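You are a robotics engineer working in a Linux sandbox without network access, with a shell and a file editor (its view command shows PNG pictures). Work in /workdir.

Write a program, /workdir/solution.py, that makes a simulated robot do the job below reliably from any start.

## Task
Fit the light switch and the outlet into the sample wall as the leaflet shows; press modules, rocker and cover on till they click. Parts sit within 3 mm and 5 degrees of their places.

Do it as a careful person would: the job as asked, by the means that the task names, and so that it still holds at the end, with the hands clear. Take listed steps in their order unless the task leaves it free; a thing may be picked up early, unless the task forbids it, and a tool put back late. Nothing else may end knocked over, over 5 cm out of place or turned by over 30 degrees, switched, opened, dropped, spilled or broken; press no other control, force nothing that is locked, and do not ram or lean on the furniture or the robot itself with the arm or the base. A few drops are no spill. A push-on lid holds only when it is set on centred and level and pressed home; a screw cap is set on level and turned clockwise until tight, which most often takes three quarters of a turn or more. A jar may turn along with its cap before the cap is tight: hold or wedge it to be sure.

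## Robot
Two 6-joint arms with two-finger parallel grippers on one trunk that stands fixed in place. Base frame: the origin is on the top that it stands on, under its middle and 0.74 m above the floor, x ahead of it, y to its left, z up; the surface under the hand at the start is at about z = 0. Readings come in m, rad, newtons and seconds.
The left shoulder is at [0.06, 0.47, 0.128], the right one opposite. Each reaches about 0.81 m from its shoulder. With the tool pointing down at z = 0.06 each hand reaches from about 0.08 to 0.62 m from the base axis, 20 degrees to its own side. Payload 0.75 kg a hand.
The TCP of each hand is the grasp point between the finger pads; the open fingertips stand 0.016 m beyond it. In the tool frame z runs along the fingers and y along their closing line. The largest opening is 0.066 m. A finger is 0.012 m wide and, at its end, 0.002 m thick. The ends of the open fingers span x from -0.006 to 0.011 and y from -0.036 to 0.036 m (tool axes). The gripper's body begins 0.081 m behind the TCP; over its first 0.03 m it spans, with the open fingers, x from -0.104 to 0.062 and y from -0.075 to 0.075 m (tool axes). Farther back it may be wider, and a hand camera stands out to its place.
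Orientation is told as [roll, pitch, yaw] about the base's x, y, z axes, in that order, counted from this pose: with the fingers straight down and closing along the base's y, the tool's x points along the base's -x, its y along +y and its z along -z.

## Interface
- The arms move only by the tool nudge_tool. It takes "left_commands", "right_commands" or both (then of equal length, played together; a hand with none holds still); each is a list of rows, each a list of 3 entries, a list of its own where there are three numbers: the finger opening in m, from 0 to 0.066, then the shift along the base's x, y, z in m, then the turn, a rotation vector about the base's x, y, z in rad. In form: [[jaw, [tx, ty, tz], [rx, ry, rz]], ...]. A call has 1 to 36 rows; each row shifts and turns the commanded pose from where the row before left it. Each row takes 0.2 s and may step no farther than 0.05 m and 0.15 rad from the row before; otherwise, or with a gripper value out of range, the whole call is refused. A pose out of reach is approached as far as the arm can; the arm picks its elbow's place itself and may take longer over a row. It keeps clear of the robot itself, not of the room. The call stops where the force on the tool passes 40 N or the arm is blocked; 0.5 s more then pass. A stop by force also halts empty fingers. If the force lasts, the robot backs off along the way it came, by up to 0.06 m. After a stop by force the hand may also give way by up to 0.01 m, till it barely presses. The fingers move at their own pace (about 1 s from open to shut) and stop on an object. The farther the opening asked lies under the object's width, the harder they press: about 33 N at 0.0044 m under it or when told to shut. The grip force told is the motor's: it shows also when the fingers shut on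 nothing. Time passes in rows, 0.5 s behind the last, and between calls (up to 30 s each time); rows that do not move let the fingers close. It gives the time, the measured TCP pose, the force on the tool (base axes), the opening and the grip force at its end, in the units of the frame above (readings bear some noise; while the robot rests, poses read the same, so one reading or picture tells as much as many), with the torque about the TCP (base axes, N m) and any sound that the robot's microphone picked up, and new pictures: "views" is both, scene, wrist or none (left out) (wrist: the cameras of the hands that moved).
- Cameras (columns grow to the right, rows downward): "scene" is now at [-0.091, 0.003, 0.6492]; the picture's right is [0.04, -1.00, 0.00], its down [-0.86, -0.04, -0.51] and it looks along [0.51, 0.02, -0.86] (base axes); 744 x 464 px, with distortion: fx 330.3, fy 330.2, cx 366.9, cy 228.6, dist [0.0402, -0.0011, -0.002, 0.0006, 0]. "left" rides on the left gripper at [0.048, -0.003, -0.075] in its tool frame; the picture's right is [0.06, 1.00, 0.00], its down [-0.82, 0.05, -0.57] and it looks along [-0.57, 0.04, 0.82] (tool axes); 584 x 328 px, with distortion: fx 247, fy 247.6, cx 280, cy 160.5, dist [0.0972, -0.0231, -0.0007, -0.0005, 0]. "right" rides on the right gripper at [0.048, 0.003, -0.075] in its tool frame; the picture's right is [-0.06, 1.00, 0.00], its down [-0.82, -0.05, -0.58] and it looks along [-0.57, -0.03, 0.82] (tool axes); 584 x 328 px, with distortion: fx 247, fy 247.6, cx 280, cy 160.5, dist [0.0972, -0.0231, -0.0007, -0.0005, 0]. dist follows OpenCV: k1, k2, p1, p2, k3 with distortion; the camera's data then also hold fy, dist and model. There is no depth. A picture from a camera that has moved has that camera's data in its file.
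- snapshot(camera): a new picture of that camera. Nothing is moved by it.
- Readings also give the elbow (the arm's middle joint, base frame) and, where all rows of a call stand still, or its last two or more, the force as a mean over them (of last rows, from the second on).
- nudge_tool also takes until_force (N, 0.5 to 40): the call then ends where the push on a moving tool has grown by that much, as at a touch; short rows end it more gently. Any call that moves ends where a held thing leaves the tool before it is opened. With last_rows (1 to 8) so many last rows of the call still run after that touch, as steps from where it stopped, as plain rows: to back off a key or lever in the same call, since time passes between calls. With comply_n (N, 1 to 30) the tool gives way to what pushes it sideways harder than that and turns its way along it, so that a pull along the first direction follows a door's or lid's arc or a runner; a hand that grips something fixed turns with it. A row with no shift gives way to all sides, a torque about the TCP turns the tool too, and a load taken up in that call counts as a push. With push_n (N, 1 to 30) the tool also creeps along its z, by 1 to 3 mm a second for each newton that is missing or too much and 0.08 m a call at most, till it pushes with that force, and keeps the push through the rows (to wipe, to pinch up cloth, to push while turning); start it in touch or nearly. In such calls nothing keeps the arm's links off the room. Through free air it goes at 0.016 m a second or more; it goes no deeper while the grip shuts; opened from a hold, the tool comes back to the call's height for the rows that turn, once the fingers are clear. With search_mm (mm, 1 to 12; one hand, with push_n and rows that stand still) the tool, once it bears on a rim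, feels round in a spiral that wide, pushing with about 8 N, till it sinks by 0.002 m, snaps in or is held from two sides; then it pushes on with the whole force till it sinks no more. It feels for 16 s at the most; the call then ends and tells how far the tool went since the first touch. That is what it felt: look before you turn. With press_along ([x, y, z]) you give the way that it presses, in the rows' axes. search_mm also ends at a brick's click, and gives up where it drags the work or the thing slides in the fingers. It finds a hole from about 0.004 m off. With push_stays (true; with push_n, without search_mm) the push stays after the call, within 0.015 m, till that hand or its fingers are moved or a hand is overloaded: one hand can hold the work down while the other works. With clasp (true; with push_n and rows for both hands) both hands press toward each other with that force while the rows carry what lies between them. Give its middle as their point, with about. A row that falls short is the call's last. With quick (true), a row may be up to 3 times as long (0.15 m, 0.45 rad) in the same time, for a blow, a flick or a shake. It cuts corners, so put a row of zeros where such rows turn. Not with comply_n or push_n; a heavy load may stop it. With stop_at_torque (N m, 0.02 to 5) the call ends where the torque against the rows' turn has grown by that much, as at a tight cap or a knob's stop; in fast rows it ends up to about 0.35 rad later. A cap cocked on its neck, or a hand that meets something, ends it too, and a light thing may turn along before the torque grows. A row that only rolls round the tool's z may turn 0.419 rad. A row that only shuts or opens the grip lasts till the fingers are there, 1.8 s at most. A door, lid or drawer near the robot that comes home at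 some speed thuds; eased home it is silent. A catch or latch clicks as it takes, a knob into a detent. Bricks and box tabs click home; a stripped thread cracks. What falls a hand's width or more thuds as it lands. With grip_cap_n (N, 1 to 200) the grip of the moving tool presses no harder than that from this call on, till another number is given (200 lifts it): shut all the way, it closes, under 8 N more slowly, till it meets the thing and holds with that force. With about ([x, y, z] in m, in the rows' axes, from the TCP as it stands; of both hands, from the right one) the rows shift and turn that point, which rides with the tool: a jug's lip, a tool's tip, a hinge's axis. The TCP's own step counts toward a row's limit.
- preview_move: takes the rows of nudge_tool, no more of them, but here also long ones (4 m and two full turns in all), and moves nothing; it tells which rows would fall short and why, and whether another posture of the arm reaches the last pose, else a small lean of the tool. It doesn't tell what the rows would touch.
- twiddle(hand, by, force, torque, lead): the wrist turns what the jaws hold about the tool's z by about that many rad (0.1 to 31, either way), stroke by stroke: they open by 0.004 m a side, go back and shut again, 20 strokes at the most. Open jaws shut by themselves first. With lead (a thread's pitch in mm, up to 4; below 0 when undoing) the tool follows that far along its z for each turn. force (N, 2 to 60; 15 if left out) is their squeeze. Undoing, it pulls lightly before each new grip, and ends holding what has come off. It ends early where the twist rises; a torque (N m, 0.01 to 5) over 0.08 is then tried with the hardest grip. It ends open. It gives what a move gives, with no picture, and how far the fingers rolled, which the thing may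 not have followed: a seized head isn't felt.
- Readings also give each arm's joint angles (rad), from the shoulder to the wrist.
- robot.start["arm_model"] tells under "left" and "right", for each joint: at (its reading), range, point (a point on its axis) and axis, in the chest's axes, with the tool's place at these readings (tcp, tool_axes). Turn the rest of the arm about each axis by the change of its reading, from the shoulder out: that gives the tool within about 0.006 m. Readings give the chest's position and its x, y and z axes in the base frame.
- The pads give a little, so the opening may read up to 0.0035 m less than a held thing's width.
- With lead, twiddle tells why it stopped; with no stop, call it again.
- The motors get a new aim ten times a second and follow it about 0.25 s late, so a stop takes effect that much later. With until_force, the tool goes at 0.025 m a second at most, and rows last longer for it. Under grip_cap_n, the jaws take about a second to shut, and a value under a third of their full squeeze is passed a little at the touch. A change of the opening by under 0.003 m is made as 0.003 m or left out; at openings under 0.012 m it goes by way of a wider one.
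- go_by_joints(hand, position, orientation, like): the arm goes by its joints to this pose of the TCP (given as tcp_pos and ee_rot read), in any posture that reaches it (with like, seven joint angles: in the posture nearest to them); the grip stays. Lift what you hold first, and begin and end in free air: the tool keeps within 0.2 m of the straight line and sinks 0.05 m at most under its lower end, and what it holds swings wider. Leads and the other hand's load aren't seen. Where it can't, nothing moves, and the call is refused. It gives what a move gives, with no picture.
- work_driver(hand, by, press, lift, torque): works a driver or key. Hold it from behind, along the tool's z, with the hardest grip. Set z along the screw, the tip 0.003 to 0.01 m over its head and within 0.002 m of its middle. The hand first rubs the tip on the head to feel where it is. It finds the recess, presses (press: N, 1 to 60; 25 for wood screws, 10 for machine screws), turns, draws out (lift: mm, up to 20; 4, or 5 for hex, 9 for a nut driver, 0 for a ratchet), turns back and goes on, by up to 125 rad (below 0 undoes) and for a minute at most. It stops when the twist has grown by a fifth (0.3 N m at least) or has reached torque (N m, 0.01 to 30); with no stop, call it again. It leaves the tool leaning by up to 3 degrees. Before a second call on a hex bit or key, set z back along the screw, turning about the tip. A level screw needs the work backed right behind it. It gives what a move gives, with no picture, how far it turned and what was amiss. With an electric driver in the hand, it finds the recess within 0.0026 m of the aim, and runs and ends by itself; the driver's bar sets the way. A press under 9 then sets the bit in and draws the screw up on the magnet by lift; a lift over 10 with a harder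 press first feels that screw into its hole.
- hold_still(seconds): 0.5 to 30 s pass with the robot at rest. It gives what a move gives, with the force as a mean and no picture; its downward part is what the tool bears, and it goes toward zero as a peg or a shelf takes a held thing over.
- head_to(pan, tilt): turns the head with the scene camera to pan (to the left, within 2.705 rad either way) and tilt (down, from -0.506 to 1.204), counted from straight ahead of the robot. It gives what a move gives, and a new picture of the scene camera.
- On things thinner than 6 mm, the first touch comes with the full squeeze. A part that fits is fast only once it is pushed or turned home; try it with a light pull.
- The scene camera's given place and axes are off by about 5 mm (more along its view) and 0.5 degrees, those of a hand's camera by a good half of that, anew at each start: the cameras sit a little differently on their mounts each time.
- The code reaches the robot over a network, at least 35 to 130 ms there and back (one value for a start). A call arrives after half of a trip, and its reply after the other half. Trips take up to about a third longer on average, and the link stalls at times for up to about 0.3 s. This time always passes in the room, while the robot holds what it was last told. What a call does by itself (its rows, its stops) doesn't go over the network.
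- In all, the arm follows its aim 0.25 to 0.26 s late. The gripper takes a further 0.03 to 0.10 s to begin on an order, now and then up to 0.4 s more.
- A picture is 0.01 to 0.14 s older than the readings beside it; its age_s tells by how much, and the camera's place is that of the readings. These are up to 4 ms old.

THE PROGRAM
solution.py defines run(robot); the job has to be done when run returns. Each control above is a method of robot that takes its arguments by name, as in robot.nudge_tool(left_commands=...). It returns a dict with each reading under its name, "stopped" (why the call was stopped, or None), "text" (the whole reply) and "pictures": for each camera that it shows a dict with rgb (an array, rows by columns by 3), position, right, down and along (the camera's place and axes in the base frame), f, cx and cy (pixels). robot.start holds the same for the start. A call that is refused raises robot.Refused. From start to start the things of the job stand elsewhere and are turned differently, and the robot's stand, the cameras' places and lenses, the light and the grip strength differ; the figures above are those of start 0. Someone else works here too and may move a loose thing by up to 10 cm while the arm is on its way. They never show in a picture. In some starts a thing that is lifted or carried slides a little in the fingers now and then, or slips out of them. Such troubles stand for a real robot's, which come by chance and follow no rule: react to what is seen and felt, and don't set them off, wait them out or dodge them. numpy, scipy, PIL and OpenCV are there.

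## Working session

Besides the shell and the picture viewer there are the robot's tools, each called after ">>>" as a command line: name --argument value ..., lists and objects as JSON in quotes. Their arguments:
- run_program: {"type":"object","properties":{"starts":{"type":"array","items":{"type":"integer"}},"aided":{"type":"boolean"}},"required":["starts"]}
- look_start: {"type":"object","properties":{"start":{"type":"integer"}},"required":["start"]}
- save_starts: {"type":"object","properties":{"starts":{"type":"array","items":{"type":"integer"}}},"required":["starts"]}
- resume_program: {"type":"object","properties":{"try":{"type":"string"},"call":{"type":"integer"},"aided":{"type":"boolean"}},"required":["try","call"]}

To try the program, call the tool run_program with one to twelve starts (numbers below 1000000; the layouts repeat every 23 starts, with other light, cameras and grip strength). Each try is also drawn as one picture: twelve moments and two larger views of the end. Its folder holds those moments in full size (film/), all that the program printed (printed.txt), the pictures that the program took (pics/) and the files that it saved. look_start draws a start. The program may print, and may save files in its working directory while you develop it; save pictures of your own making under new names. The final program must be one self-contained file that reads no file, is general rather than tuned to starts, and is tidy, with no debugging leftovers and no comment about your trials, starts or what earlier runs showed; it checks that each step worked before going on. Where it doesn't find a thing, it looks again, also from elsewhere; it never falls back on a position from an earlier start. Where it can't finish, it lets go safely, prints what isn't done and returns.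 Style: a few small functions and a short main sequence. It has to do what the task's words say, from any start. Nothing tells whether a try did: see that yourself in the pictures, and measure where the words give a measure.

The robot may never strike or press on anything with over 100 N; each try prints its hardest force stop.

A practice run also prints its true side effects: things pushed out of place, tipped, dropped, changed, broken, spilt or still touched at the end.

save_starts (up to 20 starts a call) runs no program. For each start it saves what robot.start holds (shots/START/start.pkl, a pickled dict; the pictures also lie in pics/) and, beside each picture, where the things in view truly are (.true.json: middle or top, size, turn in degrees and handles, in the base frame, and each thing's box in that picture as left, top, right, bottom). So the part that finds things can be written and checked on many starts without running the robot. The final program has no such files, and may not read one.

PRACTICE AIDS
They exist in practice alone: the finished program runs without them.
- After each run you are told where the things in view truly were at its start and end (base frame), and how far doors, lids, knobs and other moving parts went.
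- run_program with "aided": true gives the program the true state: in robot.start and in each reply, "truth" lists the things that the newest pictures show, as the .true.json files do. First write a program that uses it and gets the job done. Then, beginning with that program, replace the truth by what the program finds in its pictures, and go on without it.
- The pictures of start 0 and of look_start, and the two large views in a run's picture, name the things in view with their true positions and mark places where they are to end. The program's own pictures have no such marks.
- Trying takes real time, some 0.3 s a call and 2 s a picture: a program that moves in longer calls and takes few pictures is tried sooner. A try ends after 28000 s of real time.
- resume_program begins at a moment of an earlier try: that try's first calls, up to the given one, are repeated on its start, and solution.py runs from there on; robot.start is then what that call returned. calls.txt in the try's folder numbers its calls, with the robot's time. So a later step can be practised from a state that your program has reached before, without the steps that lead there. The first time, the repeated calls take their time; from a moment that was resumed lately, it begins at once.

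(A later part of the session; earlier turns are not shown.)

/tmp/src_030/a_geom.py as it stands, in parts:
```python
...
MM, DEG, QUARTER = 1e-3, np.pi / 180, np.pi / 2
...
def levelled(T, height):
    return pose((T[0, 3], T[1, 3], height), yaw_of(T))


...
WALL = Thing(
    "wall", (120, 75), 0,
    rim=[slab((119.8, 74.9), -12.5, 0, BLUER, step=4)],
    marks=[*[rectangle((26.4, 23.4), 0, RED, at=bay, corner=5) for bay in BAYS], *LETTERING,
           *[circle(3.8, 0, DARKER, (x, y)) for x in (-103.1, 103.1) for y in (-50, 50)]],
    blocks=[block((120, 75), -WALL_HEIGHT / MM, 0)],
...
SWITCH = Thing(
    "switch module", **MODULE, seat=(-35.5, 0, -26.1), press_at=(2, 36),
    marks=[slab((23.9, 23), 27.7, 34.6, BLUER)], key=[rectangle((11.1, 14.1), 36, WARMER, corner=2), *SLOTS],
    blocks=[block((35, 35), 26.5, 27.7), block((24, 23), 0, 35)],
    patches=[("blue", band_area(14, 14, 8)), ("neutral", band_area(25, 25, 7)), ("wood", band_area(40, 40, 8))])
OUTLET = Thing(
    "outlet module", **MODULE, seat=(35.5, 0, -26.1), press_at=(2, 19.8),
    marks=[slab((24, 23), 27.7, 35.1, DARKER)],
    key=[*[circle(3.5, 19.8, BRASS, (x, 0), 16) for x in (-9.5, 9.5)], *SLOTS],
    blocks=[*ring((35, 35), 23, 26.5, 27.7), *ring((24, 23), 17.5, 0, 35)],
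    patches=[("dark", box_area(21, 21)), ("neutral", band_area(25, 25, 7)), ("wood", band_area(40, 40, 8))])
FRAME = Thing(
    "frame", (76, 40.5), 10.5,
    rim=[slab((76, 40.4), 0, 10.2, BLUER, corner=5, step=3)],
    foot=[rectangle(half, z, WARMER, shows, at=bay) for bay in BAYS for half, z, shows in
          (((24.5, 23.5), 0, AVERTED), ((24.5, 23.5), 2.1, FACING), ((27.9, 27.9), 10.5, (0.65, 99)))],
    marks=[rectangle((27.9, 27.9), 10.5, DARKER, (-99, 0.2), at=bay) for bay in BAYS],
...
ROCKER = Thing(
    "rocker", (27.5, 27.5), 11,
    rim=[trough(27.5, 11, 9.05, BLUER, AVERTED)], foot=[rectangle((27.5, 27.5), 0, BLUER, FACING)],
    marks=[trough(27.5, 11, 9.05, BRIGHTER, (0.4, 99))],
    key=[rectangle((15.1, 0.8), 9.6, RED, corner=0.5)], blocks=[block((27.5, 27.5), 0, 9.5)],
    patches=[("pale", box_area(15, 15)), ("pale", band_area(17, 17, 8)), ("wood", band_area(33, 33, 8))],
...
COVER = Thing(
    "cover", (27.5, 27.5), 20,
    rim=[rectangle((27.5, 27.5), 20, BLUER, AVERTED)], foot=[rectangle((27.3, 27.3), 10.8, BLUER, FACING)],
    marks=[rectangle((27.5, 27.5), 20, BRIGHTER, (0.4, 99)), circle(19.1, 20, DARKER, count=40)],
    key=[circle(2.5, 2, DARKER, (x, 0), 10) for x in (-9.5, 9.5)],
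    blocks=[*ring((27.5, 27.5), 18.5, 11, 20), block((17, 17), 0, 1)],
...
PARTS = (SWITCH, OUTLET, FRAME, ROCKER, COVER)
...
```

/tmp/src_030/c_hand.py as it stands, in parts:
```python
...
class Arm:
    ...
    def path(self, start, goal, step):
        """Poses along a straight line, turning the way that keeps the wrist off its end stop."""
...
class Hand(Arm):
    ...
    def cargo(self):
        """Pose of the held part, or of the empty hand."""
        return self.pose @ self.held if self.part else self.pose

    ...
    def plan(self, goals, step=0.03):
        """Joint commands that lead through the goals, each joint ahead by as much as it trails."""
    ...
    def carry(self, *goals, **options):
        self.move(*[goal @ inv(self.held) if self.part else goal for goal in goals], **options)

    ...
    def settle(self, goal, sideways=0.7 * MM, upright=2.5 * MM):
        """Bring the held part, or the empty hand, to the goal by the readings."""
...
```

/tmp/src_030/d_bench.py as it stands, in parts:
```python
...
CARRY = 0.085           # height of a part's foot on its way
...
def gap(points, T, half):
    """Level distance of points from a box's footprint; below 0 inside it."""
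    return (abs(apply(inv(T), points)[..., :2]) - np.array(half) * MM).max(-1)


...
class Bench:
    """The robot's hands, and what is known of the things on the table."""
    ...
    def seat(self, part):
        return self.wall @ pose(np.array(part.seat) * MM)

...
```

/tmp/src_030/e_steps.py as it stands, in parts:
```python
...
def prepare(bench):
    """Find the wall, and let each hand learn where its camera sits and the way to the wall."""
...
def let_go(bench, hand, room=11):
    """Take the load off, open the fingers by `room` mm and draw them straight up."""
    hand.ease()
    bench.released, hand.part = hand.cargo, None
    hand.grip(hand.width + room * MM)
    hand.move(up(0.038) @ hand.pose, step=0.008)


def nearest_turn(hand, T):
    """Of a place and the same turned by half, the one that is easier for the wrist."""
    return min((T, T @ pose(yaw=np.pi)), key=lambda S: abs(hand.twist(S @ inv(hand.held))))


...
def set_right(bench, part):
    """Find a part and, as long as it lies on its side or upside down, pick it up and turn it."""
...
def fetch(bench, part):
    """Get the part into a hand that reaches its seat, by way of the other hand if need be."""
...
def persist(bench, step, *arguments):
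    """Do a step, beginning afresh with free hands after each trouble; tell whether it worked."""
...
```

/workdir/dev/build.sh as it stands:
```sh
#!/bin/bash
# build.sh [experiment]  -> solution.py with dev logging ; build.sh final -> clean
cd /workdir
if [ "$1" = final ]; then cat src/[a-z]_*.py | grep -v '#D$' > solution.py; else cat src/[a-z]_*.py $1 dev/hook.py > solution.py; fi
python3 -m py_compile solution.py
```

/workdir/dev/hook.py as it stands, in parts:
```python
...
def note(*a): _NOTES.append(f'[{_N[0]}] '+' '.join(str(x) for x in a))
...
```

```bash
cd /workdir && for s in 14 17; do echo == $s; grep -v "settle\|lower\|  wall \|spot \|  see \|  held\|width\|way out" runs/031_start$s/notes.txt | cut -c1-170; done
```

```text
== 14
[1] calibrate left 1.0
[2] calibrate right 1.0
[5] fetch cover right [0.38 0.49] 23.1
[6]    TRUTH cover ([0.372, -0.371, 0.01], 61.0, 0)
[8]    TRUTH cover ([0.372, -0.372, 0.01], 61.0, 0)
[9] DROP cover
[9]    TRUTH cover ([0.326, -0.25, 0.01], 77.0, 0)
[10]   hunt []
[11]   hunt []
[12] RESULT cover True ([0.326, -0.25, 0.01], 77.0, 0) 72.2
[12] fetch cover right [0.39 0.49] 57.1
[15]    TRUTH cover ([0.327, -0.251, 0.01], 77.0, 0)
[16]   !! right thud None 91.9
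[16] DROP cover
[16]    TRUTH cover ([0.331, -0.236, 0.01], 78.0, 0)
[17]   hunt []
[18]   hunt []
[19] RESULT cover True ([0.331, -0.236, 0.01], 78.0, 0) 121.6
[19] fetch rocker right [0.47 0.54] 107.8
[20]    TRUTH rocker ([0.116, -0.031, 0.005], 80.0, 0)
[22]    TRUTH rocker ([0.115, -0.03, 0.006], 80.0, 0)
[23]   !! right thud None 148.8
[23] DROP rocker
[23]    TRUTH rocker ([0.168, -0.023, 0.005], 82.0, 0)
[24]   hunt []
[25]   hunt []
[26] RESULT rocker True ([0.168, -0.023, 0.005], 82.0, 0) 180.1
[26] fetch rocker right [0.49 0.54] 165.4
[30]   !! right thud None 198.7
[30] DROP rocker
[30]    TRUTH rocker ([0.19, -0.022, 0.005], 83.0, 0)
[31]   hunt []
[32]   hunt []
[33] RESULT rocker True ([0.19, -0.022, 0.005], 83.0, 0) 231.6
[33] fetch outlet module right [0.33 0.49] 217.3
[34]    TRUTH outlet module ([0.203, -0.244, 0.018], 34.0, 0)
[37] DROP outlet module
[37]    TRUTH outlet module ([0.217, -0.211, 0.018], 64.0, 0)
[38]   hunt []
[39]   hunt []
[40] RESULT outlet module True ([0.217, -0.211, 0.018], 64.0, 0) 282.4
[40] fetch outlet module right [0.36 0.49] 267.2
[43]    TRUTH outlet module ([0.218, -0.211, 0.018], 64.0, 0)
[44] DROP outlet module
[44]    TRUTH outlet module ([0.188, -0.235, 0.018], 39.0, 0)
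[45]   hunt []
[46]   hunt []
[47] RESULT outlet module True ([0.188, -0.235, 0.018], 39.0, 0) 332.6
[47] fetch switch module left [0.48 0.58] 332.6
[48]    TRUTH switch module ([0.347, 0.149, 0.018], -114.0, 0)
[50]    TRUTH switch module ([0.348, 0.149, 0.018], -114.0, 0)
[50]    TRUTH switch module ([0.348, 0.148, 0.018], -114.0, 0)
[50]    TRUTH switch module ([0.347, 0.149, 0.018], -114.0, 0)
[51]   !! left thud None 353.7
[51] DROP switch module
[51]    TRUTH switch module ([0.399, 0.134, 0.018], -66.0, 0)
[52]   hunt []
[53]   hunt []
[54] RESULT switch module True ([0.399, 0.134, 0.018], -66.0, 0) 370.9
[54] fetch switch module left [0.52 0.58] 370.9
[57]    TRUTH switch module ([0.4, 0.133, 0.018], -66.0, 0)
[57]    TRUTH switch module ([0.402, 0.133, 0.018], -66.0, 0)
[58]   !! left thud None 413.9
[58] DROP switch module
[58]    TRUTH switch module ([0.406, 0.106, 0.018], -104.0, 0)
[59]   hunt []
[60]   hunt []
[61] RESULT switch module True ([0.406, 0.106, 0.018], -104.0, 0) 430.9
[61] fetch frame left [0.31 0.6 ] 430.9
[62]    TRUTH frame ([0.153, 0.237, 0.005], -88.0, 0)
[63]    TRUTH frame ([0.176, 0.176, 0.005], -87.0, 0)
[63] Trouble: the frame is not where it was seen
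[64] fetch frame left [0.37 0.6 ] 462.8
[68]    TRUTH frame ([0.181, 0.025, 0.013], -90.0, 5)
[68]    TRUTH frame ([0.181, 0.027, 0.013], -90.0, 5)
[71]    TRUTH frame ([0.181, 0.026, 0.013], -90.0, 5)
[72] DROP frame
[72]    TRUTH frame ([0.158, 0.026, 0.013], -88.0, 6)
[73]   hunt []
[74]   hunt []
[75]   stranger 0.91 [195. -20.   0.]
[76]   hunt [(1.84, 'frame', array([160.74,  25.35,   9.64]), 6)]
[76] RESULT frame True ([0.158, 0.026, 0.013], -88.0, 6) 546.3
[76] fetch frame right [0.54 0.51] 554.3
[79]    TRUTH frame ([0.158, 0.025, 0.013], -88.0, 6)
[80]   !! right thud None 572.1
[80] DROP frame
[80]    TRUTH frame ([0.171, 0.025, 0.013], -96.0, 6)
[81]   hunt []
[82]   hunt []
[83]   stranger 0.88 [195. -15.   0.]
[84]   hunt [(1.85, 'frame', array([175.89,  23.86,   7.38]), 7)]
[84] RESULT frame True ([0.171, 0.025, 0.013], -96.0, 6) 599.3
[84] real 525 cpu 161
== 17
[1] calibrate left 1.0
[2] calibrate right 1.0
[5] fetch cover right [0.27 0.48] 22.5
[6]    TRUTH cover ([0.035, -0.269, 0.01], 149.0, 0)
[8]    TRUTH cover ([0.034, -0.269, 0.01], 148.0, 0)
[9] DROP cover
[9]    TRUTH cover ([0.191, -0.174, 0.01], 73.0, 0)
[10]   hunt []
[11]   hunt []
[12] RESULT cover True ([0.191, -0.174, 0.01], 73.0, 0) 72.3
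[12] fetch cover right [0.37 0.48] 57.5
[16] DROP cover
[16]    TRUTH cover ([0.194, -0.149, 0.015], 90.0, 18)
[17]   hunt []
[18]   hunt []
[19] RESULT cover True ([0.194, -0.149, 0.015], 90.0, 18) 129.7
[19] fetch rocker right [0.4  0.54] 116.9
[20]    TRUTH rocker ([0.154, -0.114, 0.005], -164.0, 0)
[22]    TRUTH rocker ([0.154, -0.113, 0.006], -164.0, 0)
[23]   !! right thud None 154.5
[23] DROP rocker
[23]    TRUTH rocker ([0.186, -0.086, 0.005], 176.0, 0)
[24]   hunt []
[25]   hunt []
[26] RESULT rocker True ([0.186, -0.086, 0.005], 176.0, 0) 185.3
[26] fetch rocker right [0.44 0.54] 170.8
[27]    TRUTH rocker ([0.171, -0.085, 0.005], 176.0, 0)
[27]   dragged 0.03 [15.96 -1.53  1.09 -0.9   1.23  0.66] [7.5, 4.0, 14.0]
[27]    TRUTH rocker ([0.17, -0.085, 0.005], 176.0, 0)
[27]    TRUTH rocker ([0.168, -0.084, 0.005], 176.0, 0)
[27]    TRUTH rocker ([0.166, -0.084, 0.005], 176.0, 0)
[31] DROP rocker
[31]    TRUTH rocker ([0.168, -0.078, 0.005], 19.0, 180)
[32]   hunt []
[33]   hunt []
[34] RESULT rocker True ([0.168, -0.078, 0.005], 19.0, 180) 254.9
[34] fetch outlet module right [0.45 0.49] 240.4
[35]    TRUTH outlet module ([0.398, -0.23, 0.018], -107.0, 0)
[35]    TRUTH outlet module ([0.354, -0.254, 0.018], -110.0, 0)
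[36]    TRUTH outlet module ([0.339, -0.261, 0.018], -110.0, 0)
[36] Trouble: the outlet module is not where it was seen
[37] fetch outlet module right [0.4  0.49] 281.4
[40]    TRUTH outlet module ([0.338, -0.261, 0.018], -110.0, 0)
[41] DROP outlet module
[41]    TRUTH outlet module ([0.337, -0.212, 0.018], -83.0, 0)
[42]   hunt []
[43]   hunt []
[44]   stranger 0.87 [ 335. -220.    0.]
[45]   hunt [(1.91, 'outlet module', array([ 344.24, -217.08,    2.07]), 2)]
[45] RESULT outlet module True ([0.337, -0.212, 0.018], -83.0, 0) 335.1
[45] fetch outlet module right [0.42 0.49] 343.1
[48]    TRUTH outlet module ([0.337, -0.211, 0.018], -83.0, 0)
[49]   !! right thud None 364.4
[49] DROP outlet module
[49]    TRUTH outlet module ([0.337, -0.226, 0.018], -95.0, 0)
[50]   hunt []
[51]   hunt []
[52]   stranger 0.87 [ 337.5 -222.5    0. ]
[53]   hunt [(1.98, 'outlet module', array([ 343.02, -229.82,    1.67]), 2)]
[53] RESULT outlet module True ([0.337, -0.226, 0.018], -95.0, 0) 395.1
[53] fetch switch module left [0.43 0.58] 395.1
[53]    TRUTH switch module ([0.141, 0.105, 0.018], 66.0, 0)
[56]    TRUTH switch module ([0.139, 0.105, 0.018], 65.0, 0)
[57]   !! left thud None 429.2
[57] DROP switch module
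[57]    TRUTH switch module ([0.148, 0.088, 0.018], 49.0, 0)
[58]   hunt []
[59]   hunt []
[60] RESULT switch module True ([0.148, 0.088, 0.018], 49.0, 0) 448.1
[60] fetch switch module left [0.44 0.58] 448.1
[63]    TRUTH switch module ([0.148, 0.088, 0.018], 50.0, 0)
[64] DROP switch module
[64]    TRUTH switch module ([0.094, -0.052, 0.018], 17.0, 0)
[65]   hunt []
[66]   hunt []
[67] RESULT switch module True ([0.094, -0.052, 0.018], 17.0, 0) 503.0
[67] fetch frame left [0.33 0.6 ] 503.0
[68]    TRUTH frame ([0.253, 0.274, 0.005], 113.0, 0)
[70]    TRUTH frame ([0.252, 0.276, 0.005], 113.0, 0)
[71]    TRUTH frame ([0.162, 0.077, 0.005], 89.0, 0)
[71]    TRUTH frame ([0.162, 0.078, 0.005], 89.0, 0)
[74]    TRUTH frame ([0.162, 0.077, 0.006], 89.0, 0)
[75] DROP frame
[75]    TRUTH frame ([0.169, 0.068, 0.005], 90.0, 0)
[76]   hunt []
[77]   hunt []
[78] RESULT frame True ([0.169, 0.068, 0.005], 90.0, 0) 599.8
[78] fetch frame right [0.57 0.51] 588.0
[81]    TRUTH frame ([0.169, 0.07, 0.005], 90.0, 0)
[82]   !! right thud None 622.0
[82] DROP frame
[82]    TRUTH frame ([0.171, 0.074, 0.005], 89.0, 0)
[83]   hunt []
[84]   hunt []
[85] RESULT frame True ([0.171, 0.074, 0.005], 89.0, 0) 642.0
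[85] real 558 cpu 169
```

```bash
cd /workdir && cat > dev/exp13.py <<'EOF'
_rng=np.random.default_rng(); _CUR=[None,None]
_TN={'double frame':FRAME,'switch module':SWITCH,'outlet module':OUTLET,'switch rocker':ROCKER,'outlet cover':COVER}
_read=Hand.read
def _rd(self,reply):
    _read(self,reply)
    for t in reply.get('truth') or []:
        if _TN.get(t['name']) is _CUR[0] and _CUR[0] and not self.part:
            s=(t['centre'],t['yaw'],t['tilt'])
            if _CUR[1] is None or norm(np.subtract(s[0],_CUR[1][0]))>0.004 or abs(s[2]-_CUR[1][2])>3: _CUR[1]=s; note('   TRUTH',_CUR[0].name,s)
Hand.read=_rd
def drop(bench,part):
    set_right(bench,part)
    if part in bench.fitted: return
    hand=fetch(bench,part)
    goal=levelled(nearest_turn(hand,bench.seat(part)),CARRY)
    hand.carry(levelled(hand.cargo,CARRY)); hand.error=hand.wall_error
    cmds=hand.plan([goal@inv(hand.held)])
    rows=hand.rows([hand.angles+hand.lead,*cmds]); p=hand.cargo[:3,3].copy()
    want=_rng.uniform(-0.005,0.035 if part is FRAME else 0.018)
    a=hand.cargo.copy()
    way=hand.path(a,goal,0.002)
    T=next((T for T in way if gap(T[:3,3],bench.wall,WALL.half)<want),goal)
    hand.carry(T); hand.settle(T,2*MM,4*MM)
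    note('DROP',part.name,round(want*1e3))
    let_go(bench,hand)
def run(robot):
    bench=Bench(robot); prepare(bench)
    for part in PARTS:
        _CUR[0]=part; _CUR[1]=None
        persist(bench,drop,part)
        ok=persist(bench,fit_part,part); note('RESULT',part.name,ok,_CUR[1],bench.hands[0].reply['clock'])
        if not ok: break
    persist(bench,withdraw)
TRIES=6
EOF
dev/build.sh dev/exp13.py
```

```text
(no output)
```

>>> run_program --starts '[10,13,16,21]' --aided true

```text
start 10: the program ran to its end; ended at 848 s after 432 calls; force stops 0; side effects: none; picture: runs/032_start10/film.png
truly, at the start (base frame, m): double frame middle [0.173, 0.213, 0.005], turned -11.0 degrees; switch module middle [0.362, 0.189, 0.018], turned -26.0 degrees; outlet module middle [0.358, -0.374, 0.018], turned -149.0 degrees; switch rocker middle [0.301, -0.272, 0.005], turned -11.0 degrees; outlet cover middle [0.206, -0.28, 0.01], turned -21.0 degrees; switch and outlet leaflet middle [0.58, -0.146, 0.133], turned -90.0 degrees; new cartridge middle [0.25, -0.64, 0.032], turned -90.0 degrees
truly, at the end (base frame, m): double frame middle [0.3, -0.05, 0.059], turned 90.0 degrees; outlet module middle [0.3, -0.086, 0.044], turned -91.0 degrees; switch rocker middle [0.3, -0.014, 0.062], turned -89.0 degrees; outlet cover middle [0.3, -0.085, 0.057], turned -90.0 degrees; new cartridge middle [0.25, -0.64, 0.032], turned -90.0 degrees; switch and outlet leaflet middle [0.58, -0.146, 0.133], turned -90.0 degrees
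Trouble: the outlet module is not where it was seen

start 13: the program ran to its end; ended at 1294 s after 510 calls; force stops 0; side effects: none; picture: runs/032_start13/film.png
truly, at the start (base frame, m): double frame middle [0.165, 0.176, 0.005], turned 113.0 degrees; switch module middle [0.367, 0.202, 0.018], turned 17.0 degrees; outlet module middle [0.343, -0.358, 0.018], turned 107.0 degrees; switch rocker middle [0.313, -0.232, 0.005], turned 179.0 degrees; outlet cover middle [0.201, -0.279, 0.01], turned -59.0 degrees; switch and outlet leaflet middle [0.538, -0.121, 0.133], turned -96.0 degrees; new cartridge middle [0.25, -0.64, 0.032], turned -90.0 degrees
truly, at the end (base frame, m): double frame middle [0.3, -0.05, 0.059], turned -90.0 degrees; outlet module middle [0.3, -0.086, 0.044], turned -90.0 degrees; switch rocker middle [0.3, -0.014, 0.062], turned -90.0 degrees; outlet cover middle [0.3, -0.085, 0.057], turned 90.0 degrees; new cartridge middle [0.25, -0.64, 0.032], turned -90.0 degrees; switch and outlet leaflet middle [0.568, -0.116, 0.133], turned -90.0 degrees
Trouble: the outlet module is not where it was seen
Trouble: stopped in row 30 (right hand): the arm was blocked; the commanded pose is now the measured one
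Trouble: stopped in row 17 (right hand): the arm was blocked; the commanded pose is now the measured one
Trouble: the module's back is not where it was seen
Trouble: the module's back is not where it was seen
Trouble: the rocker is not where it was seen

start 16: the program ran to its end; ended at 1631 s after 680 calls; force stops 0; side effects: none; picture: runs/032_start16/film.png
truly, at the start (base frame, m): double frame middle [0.204, 0.328, 0.005], turned 84.0 degrees; switch module middle [0.389, 0.261, 0.018], turned -75.0 degrees; outlet module middle [0.346, -0.213, 0.018], turned -137.0 degrees; switch rocker middle [0.134, -0.192, 0.005], turned -11.0 degrees; outlet cover middle [0.216, -0.331, 0.01], turned -71.0 degrees; switch and outlet leaflet middle [0.555, 0.054, 0.133], turned -90.0 degrees; new cartridge middle [0.25, -0.54, 0.032], turned -90.0 degrees
truly, at the end (base frame, m): double frame middle [0.3, 0.05, 0.059], turned 90.0 degrees; outlet module middle [0.3, 0.014, 0.044], turned -90.0 degrees; switch rocker middle [0.3, 0.086, 0.062], turned 90.0 degrees; outlet cover middle [0.3, 0.015, 0.057], turned -91.0 degrees; new cartridge middle [0.25, -0.54, 0.032], turned -90.0 degrees
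Trouble: the switch module is not in sight
Trouble: the switch module is not where it was seen
Trouble: the outlet module is not where it was seen
Trouble: the outlet module is not where it was seen
Trouble: the outlet module is not where it was seen
Trouble: the frame is not where it was seen
Trouble: the rocker is not where it was seen

start 21: the program ran to its end; ended at 1186 s after 614 calls; force stops 0; side effects: none; picture: runs/032_start21/film.png
truly, at the start (base frame, m): double frame middle [0.255, 0.307, 0.005], turned 110.0 degrees; switch module middle [0.394, 0.191, 0.018], turned -29.0 degrees; outlet module middle [0.305, -0.235, 0.018], turned -155.0 degrees; switch rocker middle [0.316, -0.36, 0.005], turned 81.0 degrees; outlet cover middle [0.385, -0.443, 0.01], turned -27.0 degrees; switch and outlet leaflet middle [0.508, -0.125, 0.133], turned -96.0 degrees; new cartridge middle [0.25, -0.64, 0.032], turned -90.0 degrees
truly, at the end (base frame, m): double frame middle [0.3, -0.05, 0.059], turned 90.0 degrees; outlet module middle [0.3, -0.085, 0.044], turned -91.0 degrees; switch rocker middle [0.3, -0.014, 0.062], turned 90.0 degrees; outlet cover middle [0.3, -0.085, 0.057], turned 90.0 degrees; new cartridge middle [0.25, -0.64, 0.032], turned -90.0 degrees; switch and outlet leaflet middle [0.563, -0.135, 0.133], turned -83.0 degrees
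Trouble: stopped in row 17 (left hand): the held thing left the tool; the commanded pose is now the measured one
Trouble: stopped in row 17 (left hand): the held thing left the tool; the commanded pose is now the measured one
Trouble: stopped in row 3 (right hand): the held thing left the tool; the commanded pose is now the measured one
Trouble: the outlet module is not where it was seen
Trouble: stopped in row 1 (right hand): the held thing left the tool; the commanded pose is now the measured one
```

```bash
cd /workdir; for s in 13 16; do echo == $s; grep -v "settle\|lower\|  wall \|spot \|  held\|width\|way out\|  off \|press \|wiggle\|calibrate" runs/032_start$s/notes.txt | cut -c1-150; done
```

```text
== 13
[5] fetch switch module left [0.46 0.58] 18.7
[5]    TRUTH switch module ([0.367, 0.202, 0.018], 17.0, 0)
[6]   see switch module [(0.99, 0.94), (0.54, 0.0)] [ 1.9  -2.26  0.06 -0.03 -1.2   0.22]
[7]   see switch module [(0.96, 0.94)] [ 0.52  0.32  0.69 -0.29  0.36  0.42]
[8]   see switch module [(0.97, 0.96)] [ 0.61 -0.16  0.    0.07 -0.13 -0.02]
[9] DROP switch module -2
[9]    TRUTH switch module ([0.299, 0.117, 0.018], -77.0, 0)
[10]   hunt []
[11]   hunt []
[12] fetch switch module left [0.47 0.58] 64.7
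[13]   see switch module [(0.49, 0.02), (0.99, 1.0)] [ 0.65 -2.96  0.35 -0.47  0.17 91.93]
[14]   see switch module [(0.96, 0.97)] [ 0.16 -0.31 -0.09 -0.03  0.1   0.27]
[15]   see switch module [(0.93, 0.94)] [-0.1   0.14 -0.26  0.07 -0.02 -0.01]
[18]   !! left snap None 125.1
[18]    TRUTH switch module ([0.3, -0.014, 0.044], -90.0, 0)
[18] FITTED switch module False [1, 0]
[18] RESULT switch module True ([0.3, -0.014, 0.044], -90.0, 0) 129.2
[18] fetch outlet module right [0.37 0.49] 79.5
[18]    TRUTH outlet module ([0.343, -0.358, 0.018], 107.0, 0)
[19]   see outlet module [(0.51, 0.04), (1.0, 1.0)] [-2.59  2.2   0.94  0.63  0.29 90.  ]
[20]   see outlet module [(1.0, 1.0)] [ 1.43 -0.62  0.29  0.11 -0.66 -0.08]
[21]   see outlet module [(1.0, 1.0)] [-0.16 -0.23 -0.09 -0.17  0.08  0.04]
[22] DROP outlet module 4
[22]    TRUTH outlet module ([0.35, -0.357, 0.018], -146.0, 180)
[23]   hunt []
[24]   hunt []
[25] fetch outlet module right [0.37 0.49] 170.7
[26]   see outlet module [(0.46, 0.0), (0.56, 0.05)] [ 7.02 -6.94 -9.97  0.33  0.5  94.69]
[26] Trouble: the outlet module is not where it was seen
[27]   hunt []
[28]   hunt []
[29]   stranger 0.72 [ 367.5 -350.     0. ]
[30]   hunt []
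[31]   hunt [(1.59, "module's back", array([ 353.94, -358.36,    2.31]), 1)]
[32]   hunt [(1.59, "module's back", array([ 353.94, -358.36,    2.31]), 1)]
[33]   hunt [(1.72, "module's back", array([ 352.24, -356.32,    1.55]), 1)]
[34]   hunt [(1.72, "module's back", array([ 352.24, -356.32,    1.55]), 1)]
[35]   see module's back [(0.92, 0.83), (0.58, 0.22)] [ 0.37 -1.06  1.01  0.47  1.16 -0.38]
[36]   see module's back [(0.88, 0.76)] [ 0.17  0.5  -0.73  0.17  0.23 -0.09]
[37]   see module's back [(0.99, 1.0)] [ 0.43  0.1   0.22 -0.06 -0.07 -0.08]
[38]   tip 35 -78 [ 329.9  -470.1    52.69] -90 0.012000000000000004
[38]    TRUTH outlet module ([0.328, -0.479, 0.03], -89.0, 69)
[39]   hunt []
[40]   hunt []
[41]   stranger 0.95 [ 370.  -517.5    0. ]
[42]   hunt [(1.64, "module's back", array([ 328.12, -462.09,   28.64]), 89)]
[43]   hunt [(1.64, "module's back", array([ 328.12, -462.09,   28.64]), 89)]
[44]   hunt [(1.64, "module's back", array([ 328.12, -462.09,   28.64]), 89)]
[45]   hunt [(1.64, "module's back", array([ 328.12, -462.09,   28.64]), 89)]
[46]   hunt [(1.64, "module's back", array([ 328.12, -462.09,   28.64]), 89)]
[47]   hunt [(1.64, "module's back", array([ 328.12, -462.09,   28.64]), 89)]
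[47]   !! right None stopped in row 30 (right hand): the arm was blocked; the commanded pose is now the measured one 425.6
[48] Trouble: stopped in row 30 (right hand): the arm was blocked; the commanded pose is now the measured one
[48]   !! right None stopped in row 17 (right hand): the arm was blocked; the commanded pose is now the measured one 436.2
[49] Trouble: stopped in row 17 (right hand): the arm was blocked; the commanded pose is now the measured one
[50]   see module's back [(0.46, 0.54), (0.48, 0.45)] [ 1.64 -4.    4.65 -0.57 -1.05 -1.35]
[50] Trouble: the module's back is not where it was seen
[51]   hunt []
[52]   hunt []
[53]   stranger 0.97 [ 375. -525.    0.]
[54]   hunt [(1.55, "module's back", array([ 328.27, -468.06,   34.18]), 92)]
[55]   hunt [(1.55, "module's back", array([ 328.27, -468.06,   34.18]), 92)]
[56]   hunt [(1.55, "module's back", array([ 328.27, -468.06,   34.18]), 92)]
[57]   hunt [(1.55, "module's back", array([ 328.27, -468.06,   34.18]), 92)]
[58]   hunt [(1.55, "module's back", array([ 328.27, -468.06,   34.18]), 92)]
[59]   hunt [(1.55, "module's back", array([ 328.27, -468.06,   34.18]), 92)]
[60]   see module's back [(0.55, 0.61), (0.63, 0.56)] [ 11.6    9.15 -25.64   2.33 -97.54  -1.99]
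[61]   see module's back [(0.6, 0.56)] [ -4.02   0.05   8.22 -11.65  -0.11  -2.75]
[62]    TRUTH outlet module ([0.329, -0.452, 0.022], -89.0, 8)
[62]   see module's back [(0.19, 0.03)] [ 4.4   0.97  3.63 -1.37 -1.56  0.19]
[62] Trouble: the module's back is not where it was seen
[62]    TRUTH outlet module ([0.327, -0.451, 0.018], -89.0, 0)
[63]   hunt []
[64]   hunt []
[65]   stranger 0.99 [ 337.5 -482.5    0. ]
[66]   hunt [(1.84, 'outlet module', array([ 329.69, -450.83,    2.87]), 1)]
[66] fetch outlet module right [0.33 0.49] 617.7
[67]   see outlet module [(0.94, 1.0), (0.6, 0.02)] [-0.92  0.01 -1.69  1.14  1.21  0.04]
[68]   see outlet module [(0.98, 0.98)] [-0.01 -0.75  0.02  0.16 -0.09 -0.1 ]
[69]   see outlet module [(0.94, 0.93)] [-0.03  0.02  0.01  0.09 -0.07 -0.03]
[72]   !! right snap None 667.2
[72]    TRUTH outlet module ([0.3, -0.086, 0.044], -90.0, 0)
[72] FITTED outlet module False [1, 1]
[72] RESULT outlet module True ([0.3, -0.086, 0.044], -90.0, 0) 610.2
[72] fetch frame left [0.36 0.6 ] 610.2
[72]    TRUTH frame ([0.165, 0.176, 0.005], 113.0, 0)
[73]   see frame [(1.0, 1.0)] [ 1.66  1.46 -0.28  0.15 -0.12 -0.83]
[74]   see frame [(0.9, 0.9)] [ 0.8   0.2  -0.28  0.03 -0.1   0.39]
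[75]   see frame [(0.89, 0.89)] [ 0.26  0.14  0.21 -0.03  0.04  0.09]
[76]    TRUTH frame ([0.149, 0.003, 0.005], -90.0, 0)
[77]   see frame [(0.91, 0.91)] [ 2.96  2.66 -0.66 -0.21 -0.42 -0.27]
[78]   see frame [(0.88, 0.88)] [ 0.13 -0.38  0.37  0.01 -0.21  0.02]
[79]   see frame [(0.86, 0.86)] [ 0.02 -0.05  0.07  0.02  0.03  0.02]
[80] DROP frame -3
[80]    TRUTH frame ([0.183, -0.024, 0.005], -89.0, 0)
[81]   hunt []
[82]   hunt []
[83] fetch frame right [0.49 0.51] 748.9
[84]   see frame [(0.93, 0.93)] [ 2.04  1.44 -0.68 -0.22 -0.24  2.09]
[85]   see frame [(0.86, 0.86)] [ 0.51 -0.26  0.3   0.14 -0.01  0.04]
[86]   see frame [(0.83, 0.83)] [-0.06 -0.38  0.21 -0.01 -0.05 -0.04]
[89]    TRUTH frame ([0.3, -0.05, 0.059], -90.0, 0)
[90]   check frame 1.0 [ 0.21  0.16  0.1   0.08 -0.49  0.12] [0.06 0.04 0.08 0.18 0.11 0.06]
[90] FITTED frame False [1, 1]
[90] RESULT frame True ([0.3, -0.05, 0.059], -90.0, 0) 760.7
[90] fetch rocker right [0.39 0.54] 801.7
[91]    TRUTH rocker ([0.313, -0.231, 0.005], 179.0, 0)
[91]   see rocker [(1.0, 1.0), (0.76, 0.0)] [-1.4   5.26  0.92  0.04 -0.16 -0.39]
[92]   see rocker [(1.0, 1.0)] [ 0.09 -0.7   0.04  0.19  0.07 -0.  ]
[93]   see rocker [(0.99, 1.0)] [-0.13 -0.21 -0.15  0.26 -0.16 -0.05]
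[94] DROP rocker -2
[94]    TRUTH rocker ([0.272, -0.268, 0.005], 167.0, 180)
[95]   hunt []
[96]   hunt []
[97] fetch rocker right [0.34 0.54] 836.0
[98]   see rocker [(0.72, 0.0), (0.73, 0.0)] [-3.98  4.58 -0.73  1.55  0.12 77.89]
[98] Trouble: the rocker is not where it was seen
[99]   hunt []
[100]   hunt []
[101]   stranger 0.87 [ 287.5 -270.     0. ]
[102]   hunt [(1.77, "rocker's back", array([ 273.85, -269.92,    1.03]), 0)]
[103]   see rocker's back [(1.0, 1.0), (0.6, 0.26)] [ 0.62  1.9  -0.11  0.78 -0.25 -0.22]
[104]   see rocker's back [(0.99, 0.99)] [ 0.33 -0.42 -0.01 -0.02  0.01 -0.08]
[105]   see rocker's back [(0.85, 0.68)] [ 0.01 -0.05 -0.04 -0.01  0.12 -0.09]
[106]   tip 35 -78 [ 329.9  -470.1    52.69] -90 0.012000000000000004
[106]    TRUTH rocker ([0.325, -0.456, 0.005], -141.0, 0)
[107]   hunt []
[108]   hunt []
[109]   stranger 0.97 [ 335.  -472.5    0. ]
[110]   hunt [(2.0, 'rocker', array([ 327.52, -455.24,    2.65]), 1)]
[110] fetch rocker right [0.32 0.54] 969.6
[111]   see rocker [(0.99, 1.0), (0.73, 0.0)] [-0.52 -1.31 -2.92 -0.02  0.29 -0.16]
[112]   see rocker [(1.0, 1.0)] [-0.45 -0.14  0.29  0.14 -0.13  0.11]
[113]   see rocker [(1.0, 1.0)] [ 0.08  0.1   0.5  -0.01 -0.26 -0.1 ]
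[116]    TRUTH rocker ([0.3, -0.014, 0.064], -90.0, 0)
[117]   check rocker 1.0 [-0.34 -0.1   1.96  0.36 -0.34 -0.08] [0.23 0.07 0.22 0.62 0.68 0.2 ]
[118]   !! right snap None 1027.7
[118] FITTED rocker False [1, 2]
[118] RESULT rocker True ([0.3, -0.014, 0.064], -90.0, 0) 963.6
[118] fetch cover right [0.3  0.49] 1030.2
[119]    TRUTH cover ([0.199, -0.28, 0.01], -65.0, 0)
[119]   see cover [(0.87, 0.0), (0.99, 1.0)] [-5.94  4.83  0.58  0.36 -0.27 91.42]
[120]   see cover [(0.97, 0.8)] [ 1.64 -1.13  0.28  0.22  0.12  0.05]
[121]   see cover [(0.91, 0.6)] [ 0.11  0.19  0.27  0.09 -0.05 -0.16]
[122] DROP cover 16
[122]    TRUTH cover ([0.233, -0.221, 0.01], 67.0, 180)
[123]   hunt []
[124]   hunt []
[125]   stranger 0.93 [ 240.  -222.5    0. ]
[126]   hunt []
[127]   hunt [(1.64, "cover's back", array([ 235.31, -223.24,   -0.14]), 2)]
[128]   hunt [(1.64, "cover's back", array([ 235.31, -223.24,   -0.14]), 2)]
[129]   hunt [(1.64, "cover's back", array([ 235.31, -223.24,   -0.14]), 2)]
[130]   hunt [(1.64, "cover's back", array([ 235.31, -223.24,   -0.14]), 2)]
[131]   hunt [(1.64, "cover's back", array([ 235.31, -223.24,   -0.14]), 2)]
[132]   see cover's back [(0.86, 0.87), (0.6, 0.12)] [ 2.74 -2.7   0.44 -1.38 -0.5  -0.19]
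[132]    TRUTH cover ([0.234, -0.231, 0.01], 66.0, 180)
[132]   dragged 0.02 [ 0.86 11.81  0.46  1.3   0.85  0.5 ] [1.2, 8.6, 11.1]
[133]   see cover's back [(0.89, 0.89), (0.63, 0.48)] [-2.22 12.64  1.97  0.93 -0.26 -0.23]
[134]   see cover's back [(0.78, 0.63)] [ 0.68 -0.59 -0.13  0.94  0.8  -0.07]
[135]   see cover's back [(0.73, 0.49)] [ 0.01  0.84 -0.17  0.11 -0.33 -0.1 ]
[136]   tip 41 -78 [ 329.9  -470.1    52.69] -90 0.012000000000000004
[136]    TRUTH cover ([0.331, -0.448, 0.01], 24.0, 0)
[137]   hunt []
[138]   hunt []
[139] fetch cover right [0.34 0.49] 1228.8
[140]   see cover [(1.0, 1.0), (0.89, 0.15)] [-9.74  8.68 -0.32  0.52  0.13  0.82]
[141]   see cover [(0.96, 0.7)] [-0.13 -0.62  0.16  0.16 -0.28 -0.18]
[142]   see cover [(0.9, 0.65)] [ 0.22  0.01  0.04  0.21 -0.36  0.07]
[145]    TRUTH cover ([0.3, -0.085, 0.058], 90.0, 0)
[146]   check cover 1.0 [-0.   -0.02  0.74  0.16  0.03 -0.27] [0.1  0.07 0.2  0.56 0.42 0.21]
[147]   !! right snap None 1287.5
[147] FITTED cover False [1, 3]
[147] RESULT cover True ([0.3, -0.085, 0.058], 90.0, 0) 1243.1
[147] real 1278 cpu 361
== 16
[5] fetch switch module left [0.45 0.51] 19.4
[5]    TRUTH switch module ([0.389, 0.261, 0.018], -75.0, 0)
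[6]   see switch module [(0.53, 0.02), (1.0, 1.0)] [ 2.68 -3.21 -0.27 -0.3  -0.72 92.79]
[7]   see switch module [(0.95, 0.95)] [-1.42  0.93 -0.03 -0.65  0.49  0.04]
[8]   see switch module [(0.96, 0.95)] [ 0.18  0.02  0.07 -0.16 -0.08  0.11]
[9] DROP switch module 9
[10]   hunt []
[11]   hunt []
[12]   stranger 0.25 [ 382.5 -200.     0. ]
[13]   hunt []
[14]   hunt []
[15]   hunt []
[16]   hunt []
[17]   hunt []
[26] Trouble: the switch module is not in sight
[27]   hunt []
[28]   hunt []
[29]   stranger 0.84 [390. 290.   0.]
[30]   hunt []
[31]   hunt []
[32]   hunt [(1.54, "module's back", array([385.71, 300.11,   0.7 ]), 1)]
[33]   hunt [(1.54, "module's back", array([385.71, 300.11,   0.7 ]), 1)]
[34]   hunt [(1.64, "module's back", array([389.95, 303.17,  -1.52]), 2)]
[35]   see module's back [(0.97, 0.92), (0.57, 0.22)] [-2.8   0.4   0.23 -0.34  0.63 -0.  ]
[35]    TRUTH switch module ([0.37, 0.306, 0.018], 121.0, 180)
[35]    TRUTH switch module ([0.372, 0.359, 0.018], 121.0, 180)
[35]   dragged 0.06 [ -1.9  -53.63  -0.38  -0.64  -0.46  -0.02] [5.7, -5.4, 5.8]
[36]   see module's back [(0.89, 0.79), (0.79, 0.67)] [ 1.02 -5.94 -0.11 -0.18 -0.06  0.09]
[37]   see module's back [(0.87, 0.77)] [-0.34 -1.03 -0.1  -0.   -0.29  0.19]
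[38]   see module's back [(0.99, 1.0)] [ 0.11 -0.3  -0.12  0.23  0.19  0.12]
[39]   tip 35 -78 [399.9  470.1   52.69] -90 0.012000000000000004
[39]    TRUTH switch module ([0.375, 0.454, 0.03], -88.0, 69)
[40]   hunt []
[41]   hunt []
[42] fetch switch module left [0.39 0.51] 343.5
[43]   see switch module [(0.14, 0.08), (0.11, 0.02)] [ 0.2   1.16  1.94 -0.26 -0.15  4.86]
[43] Trouble: the switch module is not where it was seen
[44]   hunt []
[45]   hunt []
[46]   stranger 0.97 [402.5 455.    0. ]
[47]   hunt []
[48]   hunt []
[49]   hunt [(1.85, 'switch module', array([388.03, 462.2 ,  27.6 ]), 69)]
[50]   see switch module [(0.92, 1.0), (0.55, 0.12)] [ 5.82  2.33 -7.04 -0.57 -1.68 -0.53]
[51]   see switch module [(0.85, 0.95)] [-1.64  0.73  0.09  0.31 -0.06 -0.03]
[52]   see switch module [(0.9, 0.93)] [-0.25  0.58 -0.5  -0.27  0.11  0.04]
[53]   tip 50 35 [399.9  470.1   52.56] 90 0.07154446036585627
[53]    TRUTH switch module ([0.364, 0.492, 0.018], -107.0, 0)
[54]   hunt []
[55]   hunt []
[56]   stranger 0.99 [400. 495.   0.]
[57]   hunt [(1.87, 'switch module', array([384.54, 488.86,  -1.93]), 2)]
[57] fetch switch module left [0.38 0.51] 497.7
[58]   see switch module [(0.99, 1.0), (0.64, 0.12)] [-0.18 -3.01  1.84  0.72  0.56  0.4 ]
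[59]   see switch module [(0.97, 0.98)] [-0.7   0.74 -0.4   0.15 -0.27  0.34]
[60]   see switch module [(0.97, 0.92)] [ 0.11  0.39 -0.07  0.23  0.11  0.22]
[63]   !! left snap None 557.0
[63]    TRUTH switch module ([0.3, 0.086, 0.044], 90.0, 0)
[63] FITTED switch module False [1, 0]
[63] RESULT switch module True ([0.3, 0.086, 0.044], 90.0, 0) 561.3
[63] fetch outlet module right [0.44 0.58] 490.0
[63]    TRUTH outlet module ([0.346, -0.213, 0.018], -137.0, 0)
[64]   see outlet module [(1.0, 1.0), (0.48, 0.02)] [-2.22 -2.9   0.22 -0.88  0.6   1.99]
[65]   see outlet module [(0.98, 1.0)] [-0.71  1.62  0.69  0.17  0.92  0.84]
[66]   see outlet module [(0.97, 1.0)] [-0.21  0.06 -0.23  0.39  0.05  0.18]
[67] DROP outlet module 10
[67]    TRUTH outlet module ([0.324, -0.233, 0.018], 82.0, 180)
[68]   hunt []
[69]   hunt []
[70] fetch outlet module right [0.41 0.58] 602.0
[71]   see outlet module [(0.37, 0.0), (0.62, 0.0)] [  9.25  -9.21 -11.67   0.18   1.87  88.95]
[71] Trouble: the outlet module is not where it was seen
[72]   hunt [(1.21, 'outlet module', array([270.07, 172.55,  58.88]), 28)]
[73]   hunt [(1.21, 'outlet module', array([270.07, 172.55,  58.88]), 28)]
[73] fetch outlet module left [0.4  0.56] 644.3
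[74]   see outlet module [(0.12, 0.11), (0.1, 0.11)] [ -2.01 -32.65  -0.97   3.63   1.97 -14.13]
[74] Trouble: the outlet module is not where it was seen
[75]   hunt [(1.33, 'outlet module', array([274.14, 164.16,  65.56]), 30)]
[76]   hunt [(1.33, 'outlet module', array([274.14, 164.16,  65.56]), 30)]
[77]   see outlet module [(0.12, 0.1), (0.06, 0.07)] [ -2.39 -26.98  -0.34  -2.16   0.1   11.91]
[77] Trouble: the outlet module is not where it was seen
[78]   hunt []
[79]   hunt []
[80]   stranger 0.8 [ 332.5 -225.     0. ]
[81]   hunt [(1.67, "module's back", array([ 331.27, -244.34,   -1.45]), 2)]
[82]   hunt [(1.67, "module's back", array([ 331.27, -244.34,   -1.45]), 2)]
[83]   hunt [(1.67, "module's back", array([ 331.27, -244.34,   -1.45]), 2)]
[84]   hunt [(1.79, "module's back", array([ 340.63, -237.45,   -0.16]), 1)]
[85]   see module's back [(0.98, 0.96), (0.7, 0.49)] [-3.62  4.08  8.11 -0.88  2.73 -0.96]
[85]    TRUTH outlet module ([0.328, -0.254, 0.018], 81.0, 180)
[85]   dragged 0.03 [-2.51 23.55  6.74  0.45  0.07  0.31] [4.4, 7.0, 8.3]
[86]   see module's back [(0.97, 0.92), (0.69, 0.28)] [ 4.07  7.17  0.16 -0.24  0.37 -0.54]
[87]   see module's back [(0.91, 0.82)] [ 1.07 -0.   -0.22  0.36  0.14  0.81]
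[88]   see module's back [(0.98, 0.97)] [ 0.65 -0.03  0.2   0.6   0.27  0.41]
[89]   tip 35 -78 [ 388.99 -279.9    52.69] 90 0.012000000000000004
[89]    TRUTH outlet module ([0.411, -0.272, 0.018], -56.0, 0)
[90]   hunt []
[91]   hunt []
[92]   stranger 0.94 [ 432.5 -287.5    0. ]
[93]   hunt [(1.78, 'outlet module', array([ 411.44, -284.66,   -4.44]), 4)]
[93] fetch outlet module right [0.46 0.58] 870.2
[94]   see outlet module [(0.94, 1.0), (0.5, 0.05)] [ 6.98  2.55  4.61 -0.26 -0.64 -0.02]
[95]   see outlet module [(0.97, 1.0)] [-0.71  0.64 -0.37  0.68  0.01  0.69]
[96]   see outlet module [(0.96, 0.93)] [-0.29  0.43 -0.18  0.29  0.03  0.28]
[99]   !! right snap None 929.1
[99]    TRUTH outlet module ([0.3, 0.015, 0.044], -90.0, 0)
[99] FITTED outlet module False [1, 1]
[99] RESULT outlet module True ([0.3, 0.015, 0.044], -90.0, 0) 862.4
[99] fetch frame left [0.28 0.53] 862.4
[99]    TRUTH frame ([0.204, 0.328, 0.005], 84.0, 0)
[100]   see frame [(0.93, 0.93)] [-1.01 -2.72 -0.44 -0.23  0.04 -0.83]
[101]   see frame [(0.91, 0.91)] [ 0.36  0.21 -0.17 -0.01 -0.37  0.38]
[102]   see frame [(0.81, 0.81)] [ 0.44  0.06  0.15  0.12 -0.01  0.04]
[103] DROP frame 20
[103]    TRUTH frame ([0.26, 0.227, 0.034], 90.0, 23)
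[104]   hunt []
[105]   hunt []
[106] fetch frame left [0.37 0.53] 970.0
[107]   see frame [(0.27, 0.27)] [ -1.78 -17.02   2.91  -0.26   0.07  -3.22]
[107] Trouble: the frame is not where it was seen
[108]   hunt []
[109]   hunt []
[110]   stranger 0.83 [320. 245.   0.]
[111]   hunt [(1.84, 'frame', array([277.04, 223.21,  28.45]), 22)]
[111] fetch frame left [0.31 0.53] 1024.4
[112]   see frame [(0.96, 0.96)] [-0.69 -1.54  2.24 -0.37  0.42  0.06]
[113]   see frame [(0.94, 0.94)] [ 0.78  0.84 -0.37  0.23  0.07  0.21]
[114]   see frame [(0.91, 0.91)] [ 0.39  0.17 -0.22 -0.05 -0.01  0.01]
[117]    TRUTH frame ([0.3, 0.05, 0.059], 90.0, 0)
[118]   check frame 0.98 [ 0.04 -0.31  0.13  0.03 -0.25 -0.23] [0.07 0.05 0.09 0.2  0.13 0.07]
[118] FITTED frame False [1, 1]
[118] RESULT frame True ([0.3, 0.05, 0.059], 90.0, 0) 1074.3
[118] fetch rocker right [0.34 0.63] 1017.2
[118]    TRUTH rocker ([0.134, -0.192, 0.005], -11.0, 0)
[119]   see rocker [(0.72, 0.0), (1.0, 1.0)] [ 5.32  5.22  1.71  0.61 -0.91 92.72]
[120]   see rocker [(1.0, 1.0)] [-4.03  0.73 -0.46  0.2   0.86  0.84]
[121]   see rocker [(1.0, 1.0)] [-0.95 -0.26 -0.57  0.27 -0.01  0.28]
[122]    TRUTH rocker ([0.156, 0.012, 0.005], 88.0, 0)
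[123]   see rocker [(1.0, 1.0), (0.64, 0.0)] [ 1.   -0.03  1.33  0.68  0.14 -1.89]
[124]   see rocker [(1.0, 1.0)] [-0.05 -0.32 -0.4  -0.14 -0.29  0.15]
[125]   see rocker [(1.0, 1.0)] [ 0.   -0.22 -0.26 -0.35  0.3  -0.06]
[126] DROP rocker -1
[126]    TRUTH rocker ([0.092, 0.012, 0.005], 160.0, 180)
[127]   hunt []
[128]   hunt []
[129] fetch rocker left [0.5 0.5] 1150.7
[130]   see rocker [(0.76, 0.0), (0.76, 0.0)] [-3.37 -1.43  0.96  0.37  1.29 -2.28]
[130] Trouble: the rocker is not where it was seen
[131]   hunt []
[132]   hunt []
[133]   stranger 0.95 [102.5  15.    0. ]
[134]   hunt []
[135]   hunt []
[136]   hunt []
[137]   hunt [(1.66, "rocker's back", array([87.94, 31.28, 24.16]), 15)]
[138]   hunt [(1.66, "rocker's back", array([87.94, 31.28, 24.16]), 15)]
[139]   see rocker's back [(0.93, 0.84), (0.51, 0.34)] [ 18.14 -22.91 -21.92  -7.21  12.1   -7.43]
[140]   see rocker's back [(0.93, 0.85)] [-0.51 -0.48 -1.61 -0.03  1.05  0.35]
[141]   see rocker's back [(0.8, 0.61)] [ 0.28 -0.17  0.27 -0.14 -0.1   0.01]
[142]   tip 1 1 [439.9  470.1   14.15] 90 0.10831888795642225
[142]    TRUTH rocker ([0.419, 0.47, 0.005], -90.0, 180)
[143]   hunt []
[144]   hunt []
[145]   stranger 1.0 [437.5 467.5   0. ]
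[146]   hunt [(1.79, "rocker's back", array([439.24, 468.64,  -0.96]), 1)]
[147]   see rocker's back [(0.99, 0.98), (0.58, 0.09)] [-2.7  -1.31 -2.02  0.28 -0.01 -0.11]
[148]   see rocker's back [(0.97, 0.94)] [ 0.6  -0.91  0.4   0.46 -0.06  0.17]
[149]   see rocker's back [(0.81, 0.6)] [ 0.15 -0.05 -0.34 -0.06  0.23  0.1 ]
[150]   tip 35 -78 [399.9  470.1   52.69] -90 0.012000000000000004
[150]    TRUTH rocker ([0.368, 0.51, 0.005], -143.0, 0)
[151]   hunt []
[152]   hunt []
[153]   stranger 0.96 [387.5 507.5   0. ]
[154]   hunt [(1.93, 'rocker', array([389.6 , 508.96,  -1.25]), 2)]
[154] fetch rocker left [0.37 0.5 ] 1429.7
[155]   see rocker [(0.87, 1.0), (0.58, 0.0)] [-1.96 -3.62  0.48 -0.55  0.92 -0.23]
[156]   see rocker [(1.0, 1.0)] [-0.05  1.25  0.13 -0.22 -0.18  0.29]
[157]   see rocker [(1.0, 1.0)] [-0.06  0.23 -0.07  0.21 -0.17  0.02]
[160]    TRUTH rocker ([0.3, 0.085, 0.064], 90.0, 0)
[161]   check rocker 1.0 [-0.41  0.09  2.19 -0.23  0.04  0.2 ] [0.24 0.07 0.25 0.7  0.75 0.21]
[162]   !! left snap None 1489.0
[162] FITTED rocker False [2, 1]
[162] RESULT rocker True ([0.3, 0.085, 0.064], 90.0, 0) 1491.6
[162] fetch cover right [0.28 0.58] 1423.5
[162]    TRUTH cover ([0.216, -0.331, 0.01], -71.0, 0)
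[163]   see cover [(0.83, 0.0), (0.96, 1.0)] [-0.47 -1.37  0.26 -0.27  0.56 92.51]
[164]   see cover [(0.97, 0.8)] [ 1.37  3.44  1.03 -0.07  1.27  1.4 ]
[165]   see cover [(0.87, 0.85)] [-0.86  0.38 -0.71  0.56  0.56 -0.07]
[166] DROP cover 3
[166]    TRUTH cover ([0.282, -0.123, 0.012], -18.0, 4)
[166]    TRUTH cover ([0.283, -0.122, 0.01], -17.0, 0)
[167]   hunt []
[168]   hunt []
[169] fetch cover right [0.46 0.58] 1535.7
[170]   see cover [(0.87, 0.0), (1.0, 1.0)] [-3.45  3.21 -0.23 -0.08 -0.02 92.6 ]
[171]   see cover [(0.98, 1.0)] [-0.84  1.31 -0.09  0.19  0.33  0.66]
[172]   see cover [(0.84, 0.95)] [-0.06  0.48 -0.35  0.07  0.06  0.19]
[175]    TRUTH cover ([0.3, 0.015, 0.058], -90.0, 0)
[176]   check cover 1.0 [ 0.17 -0.05  0.86 -0.12 -0.16 -0.12] [0.08 0.11 0.23 0.45 0.56 0.22]
[177]   !! right snap None 1623.8
[177] FITTED cover False [2, 2]
[177] RESULT cover True ([0.3, 0.015, 0.058], -90.0, 0) 1551.8
[177] real 1563 cpu 445
```

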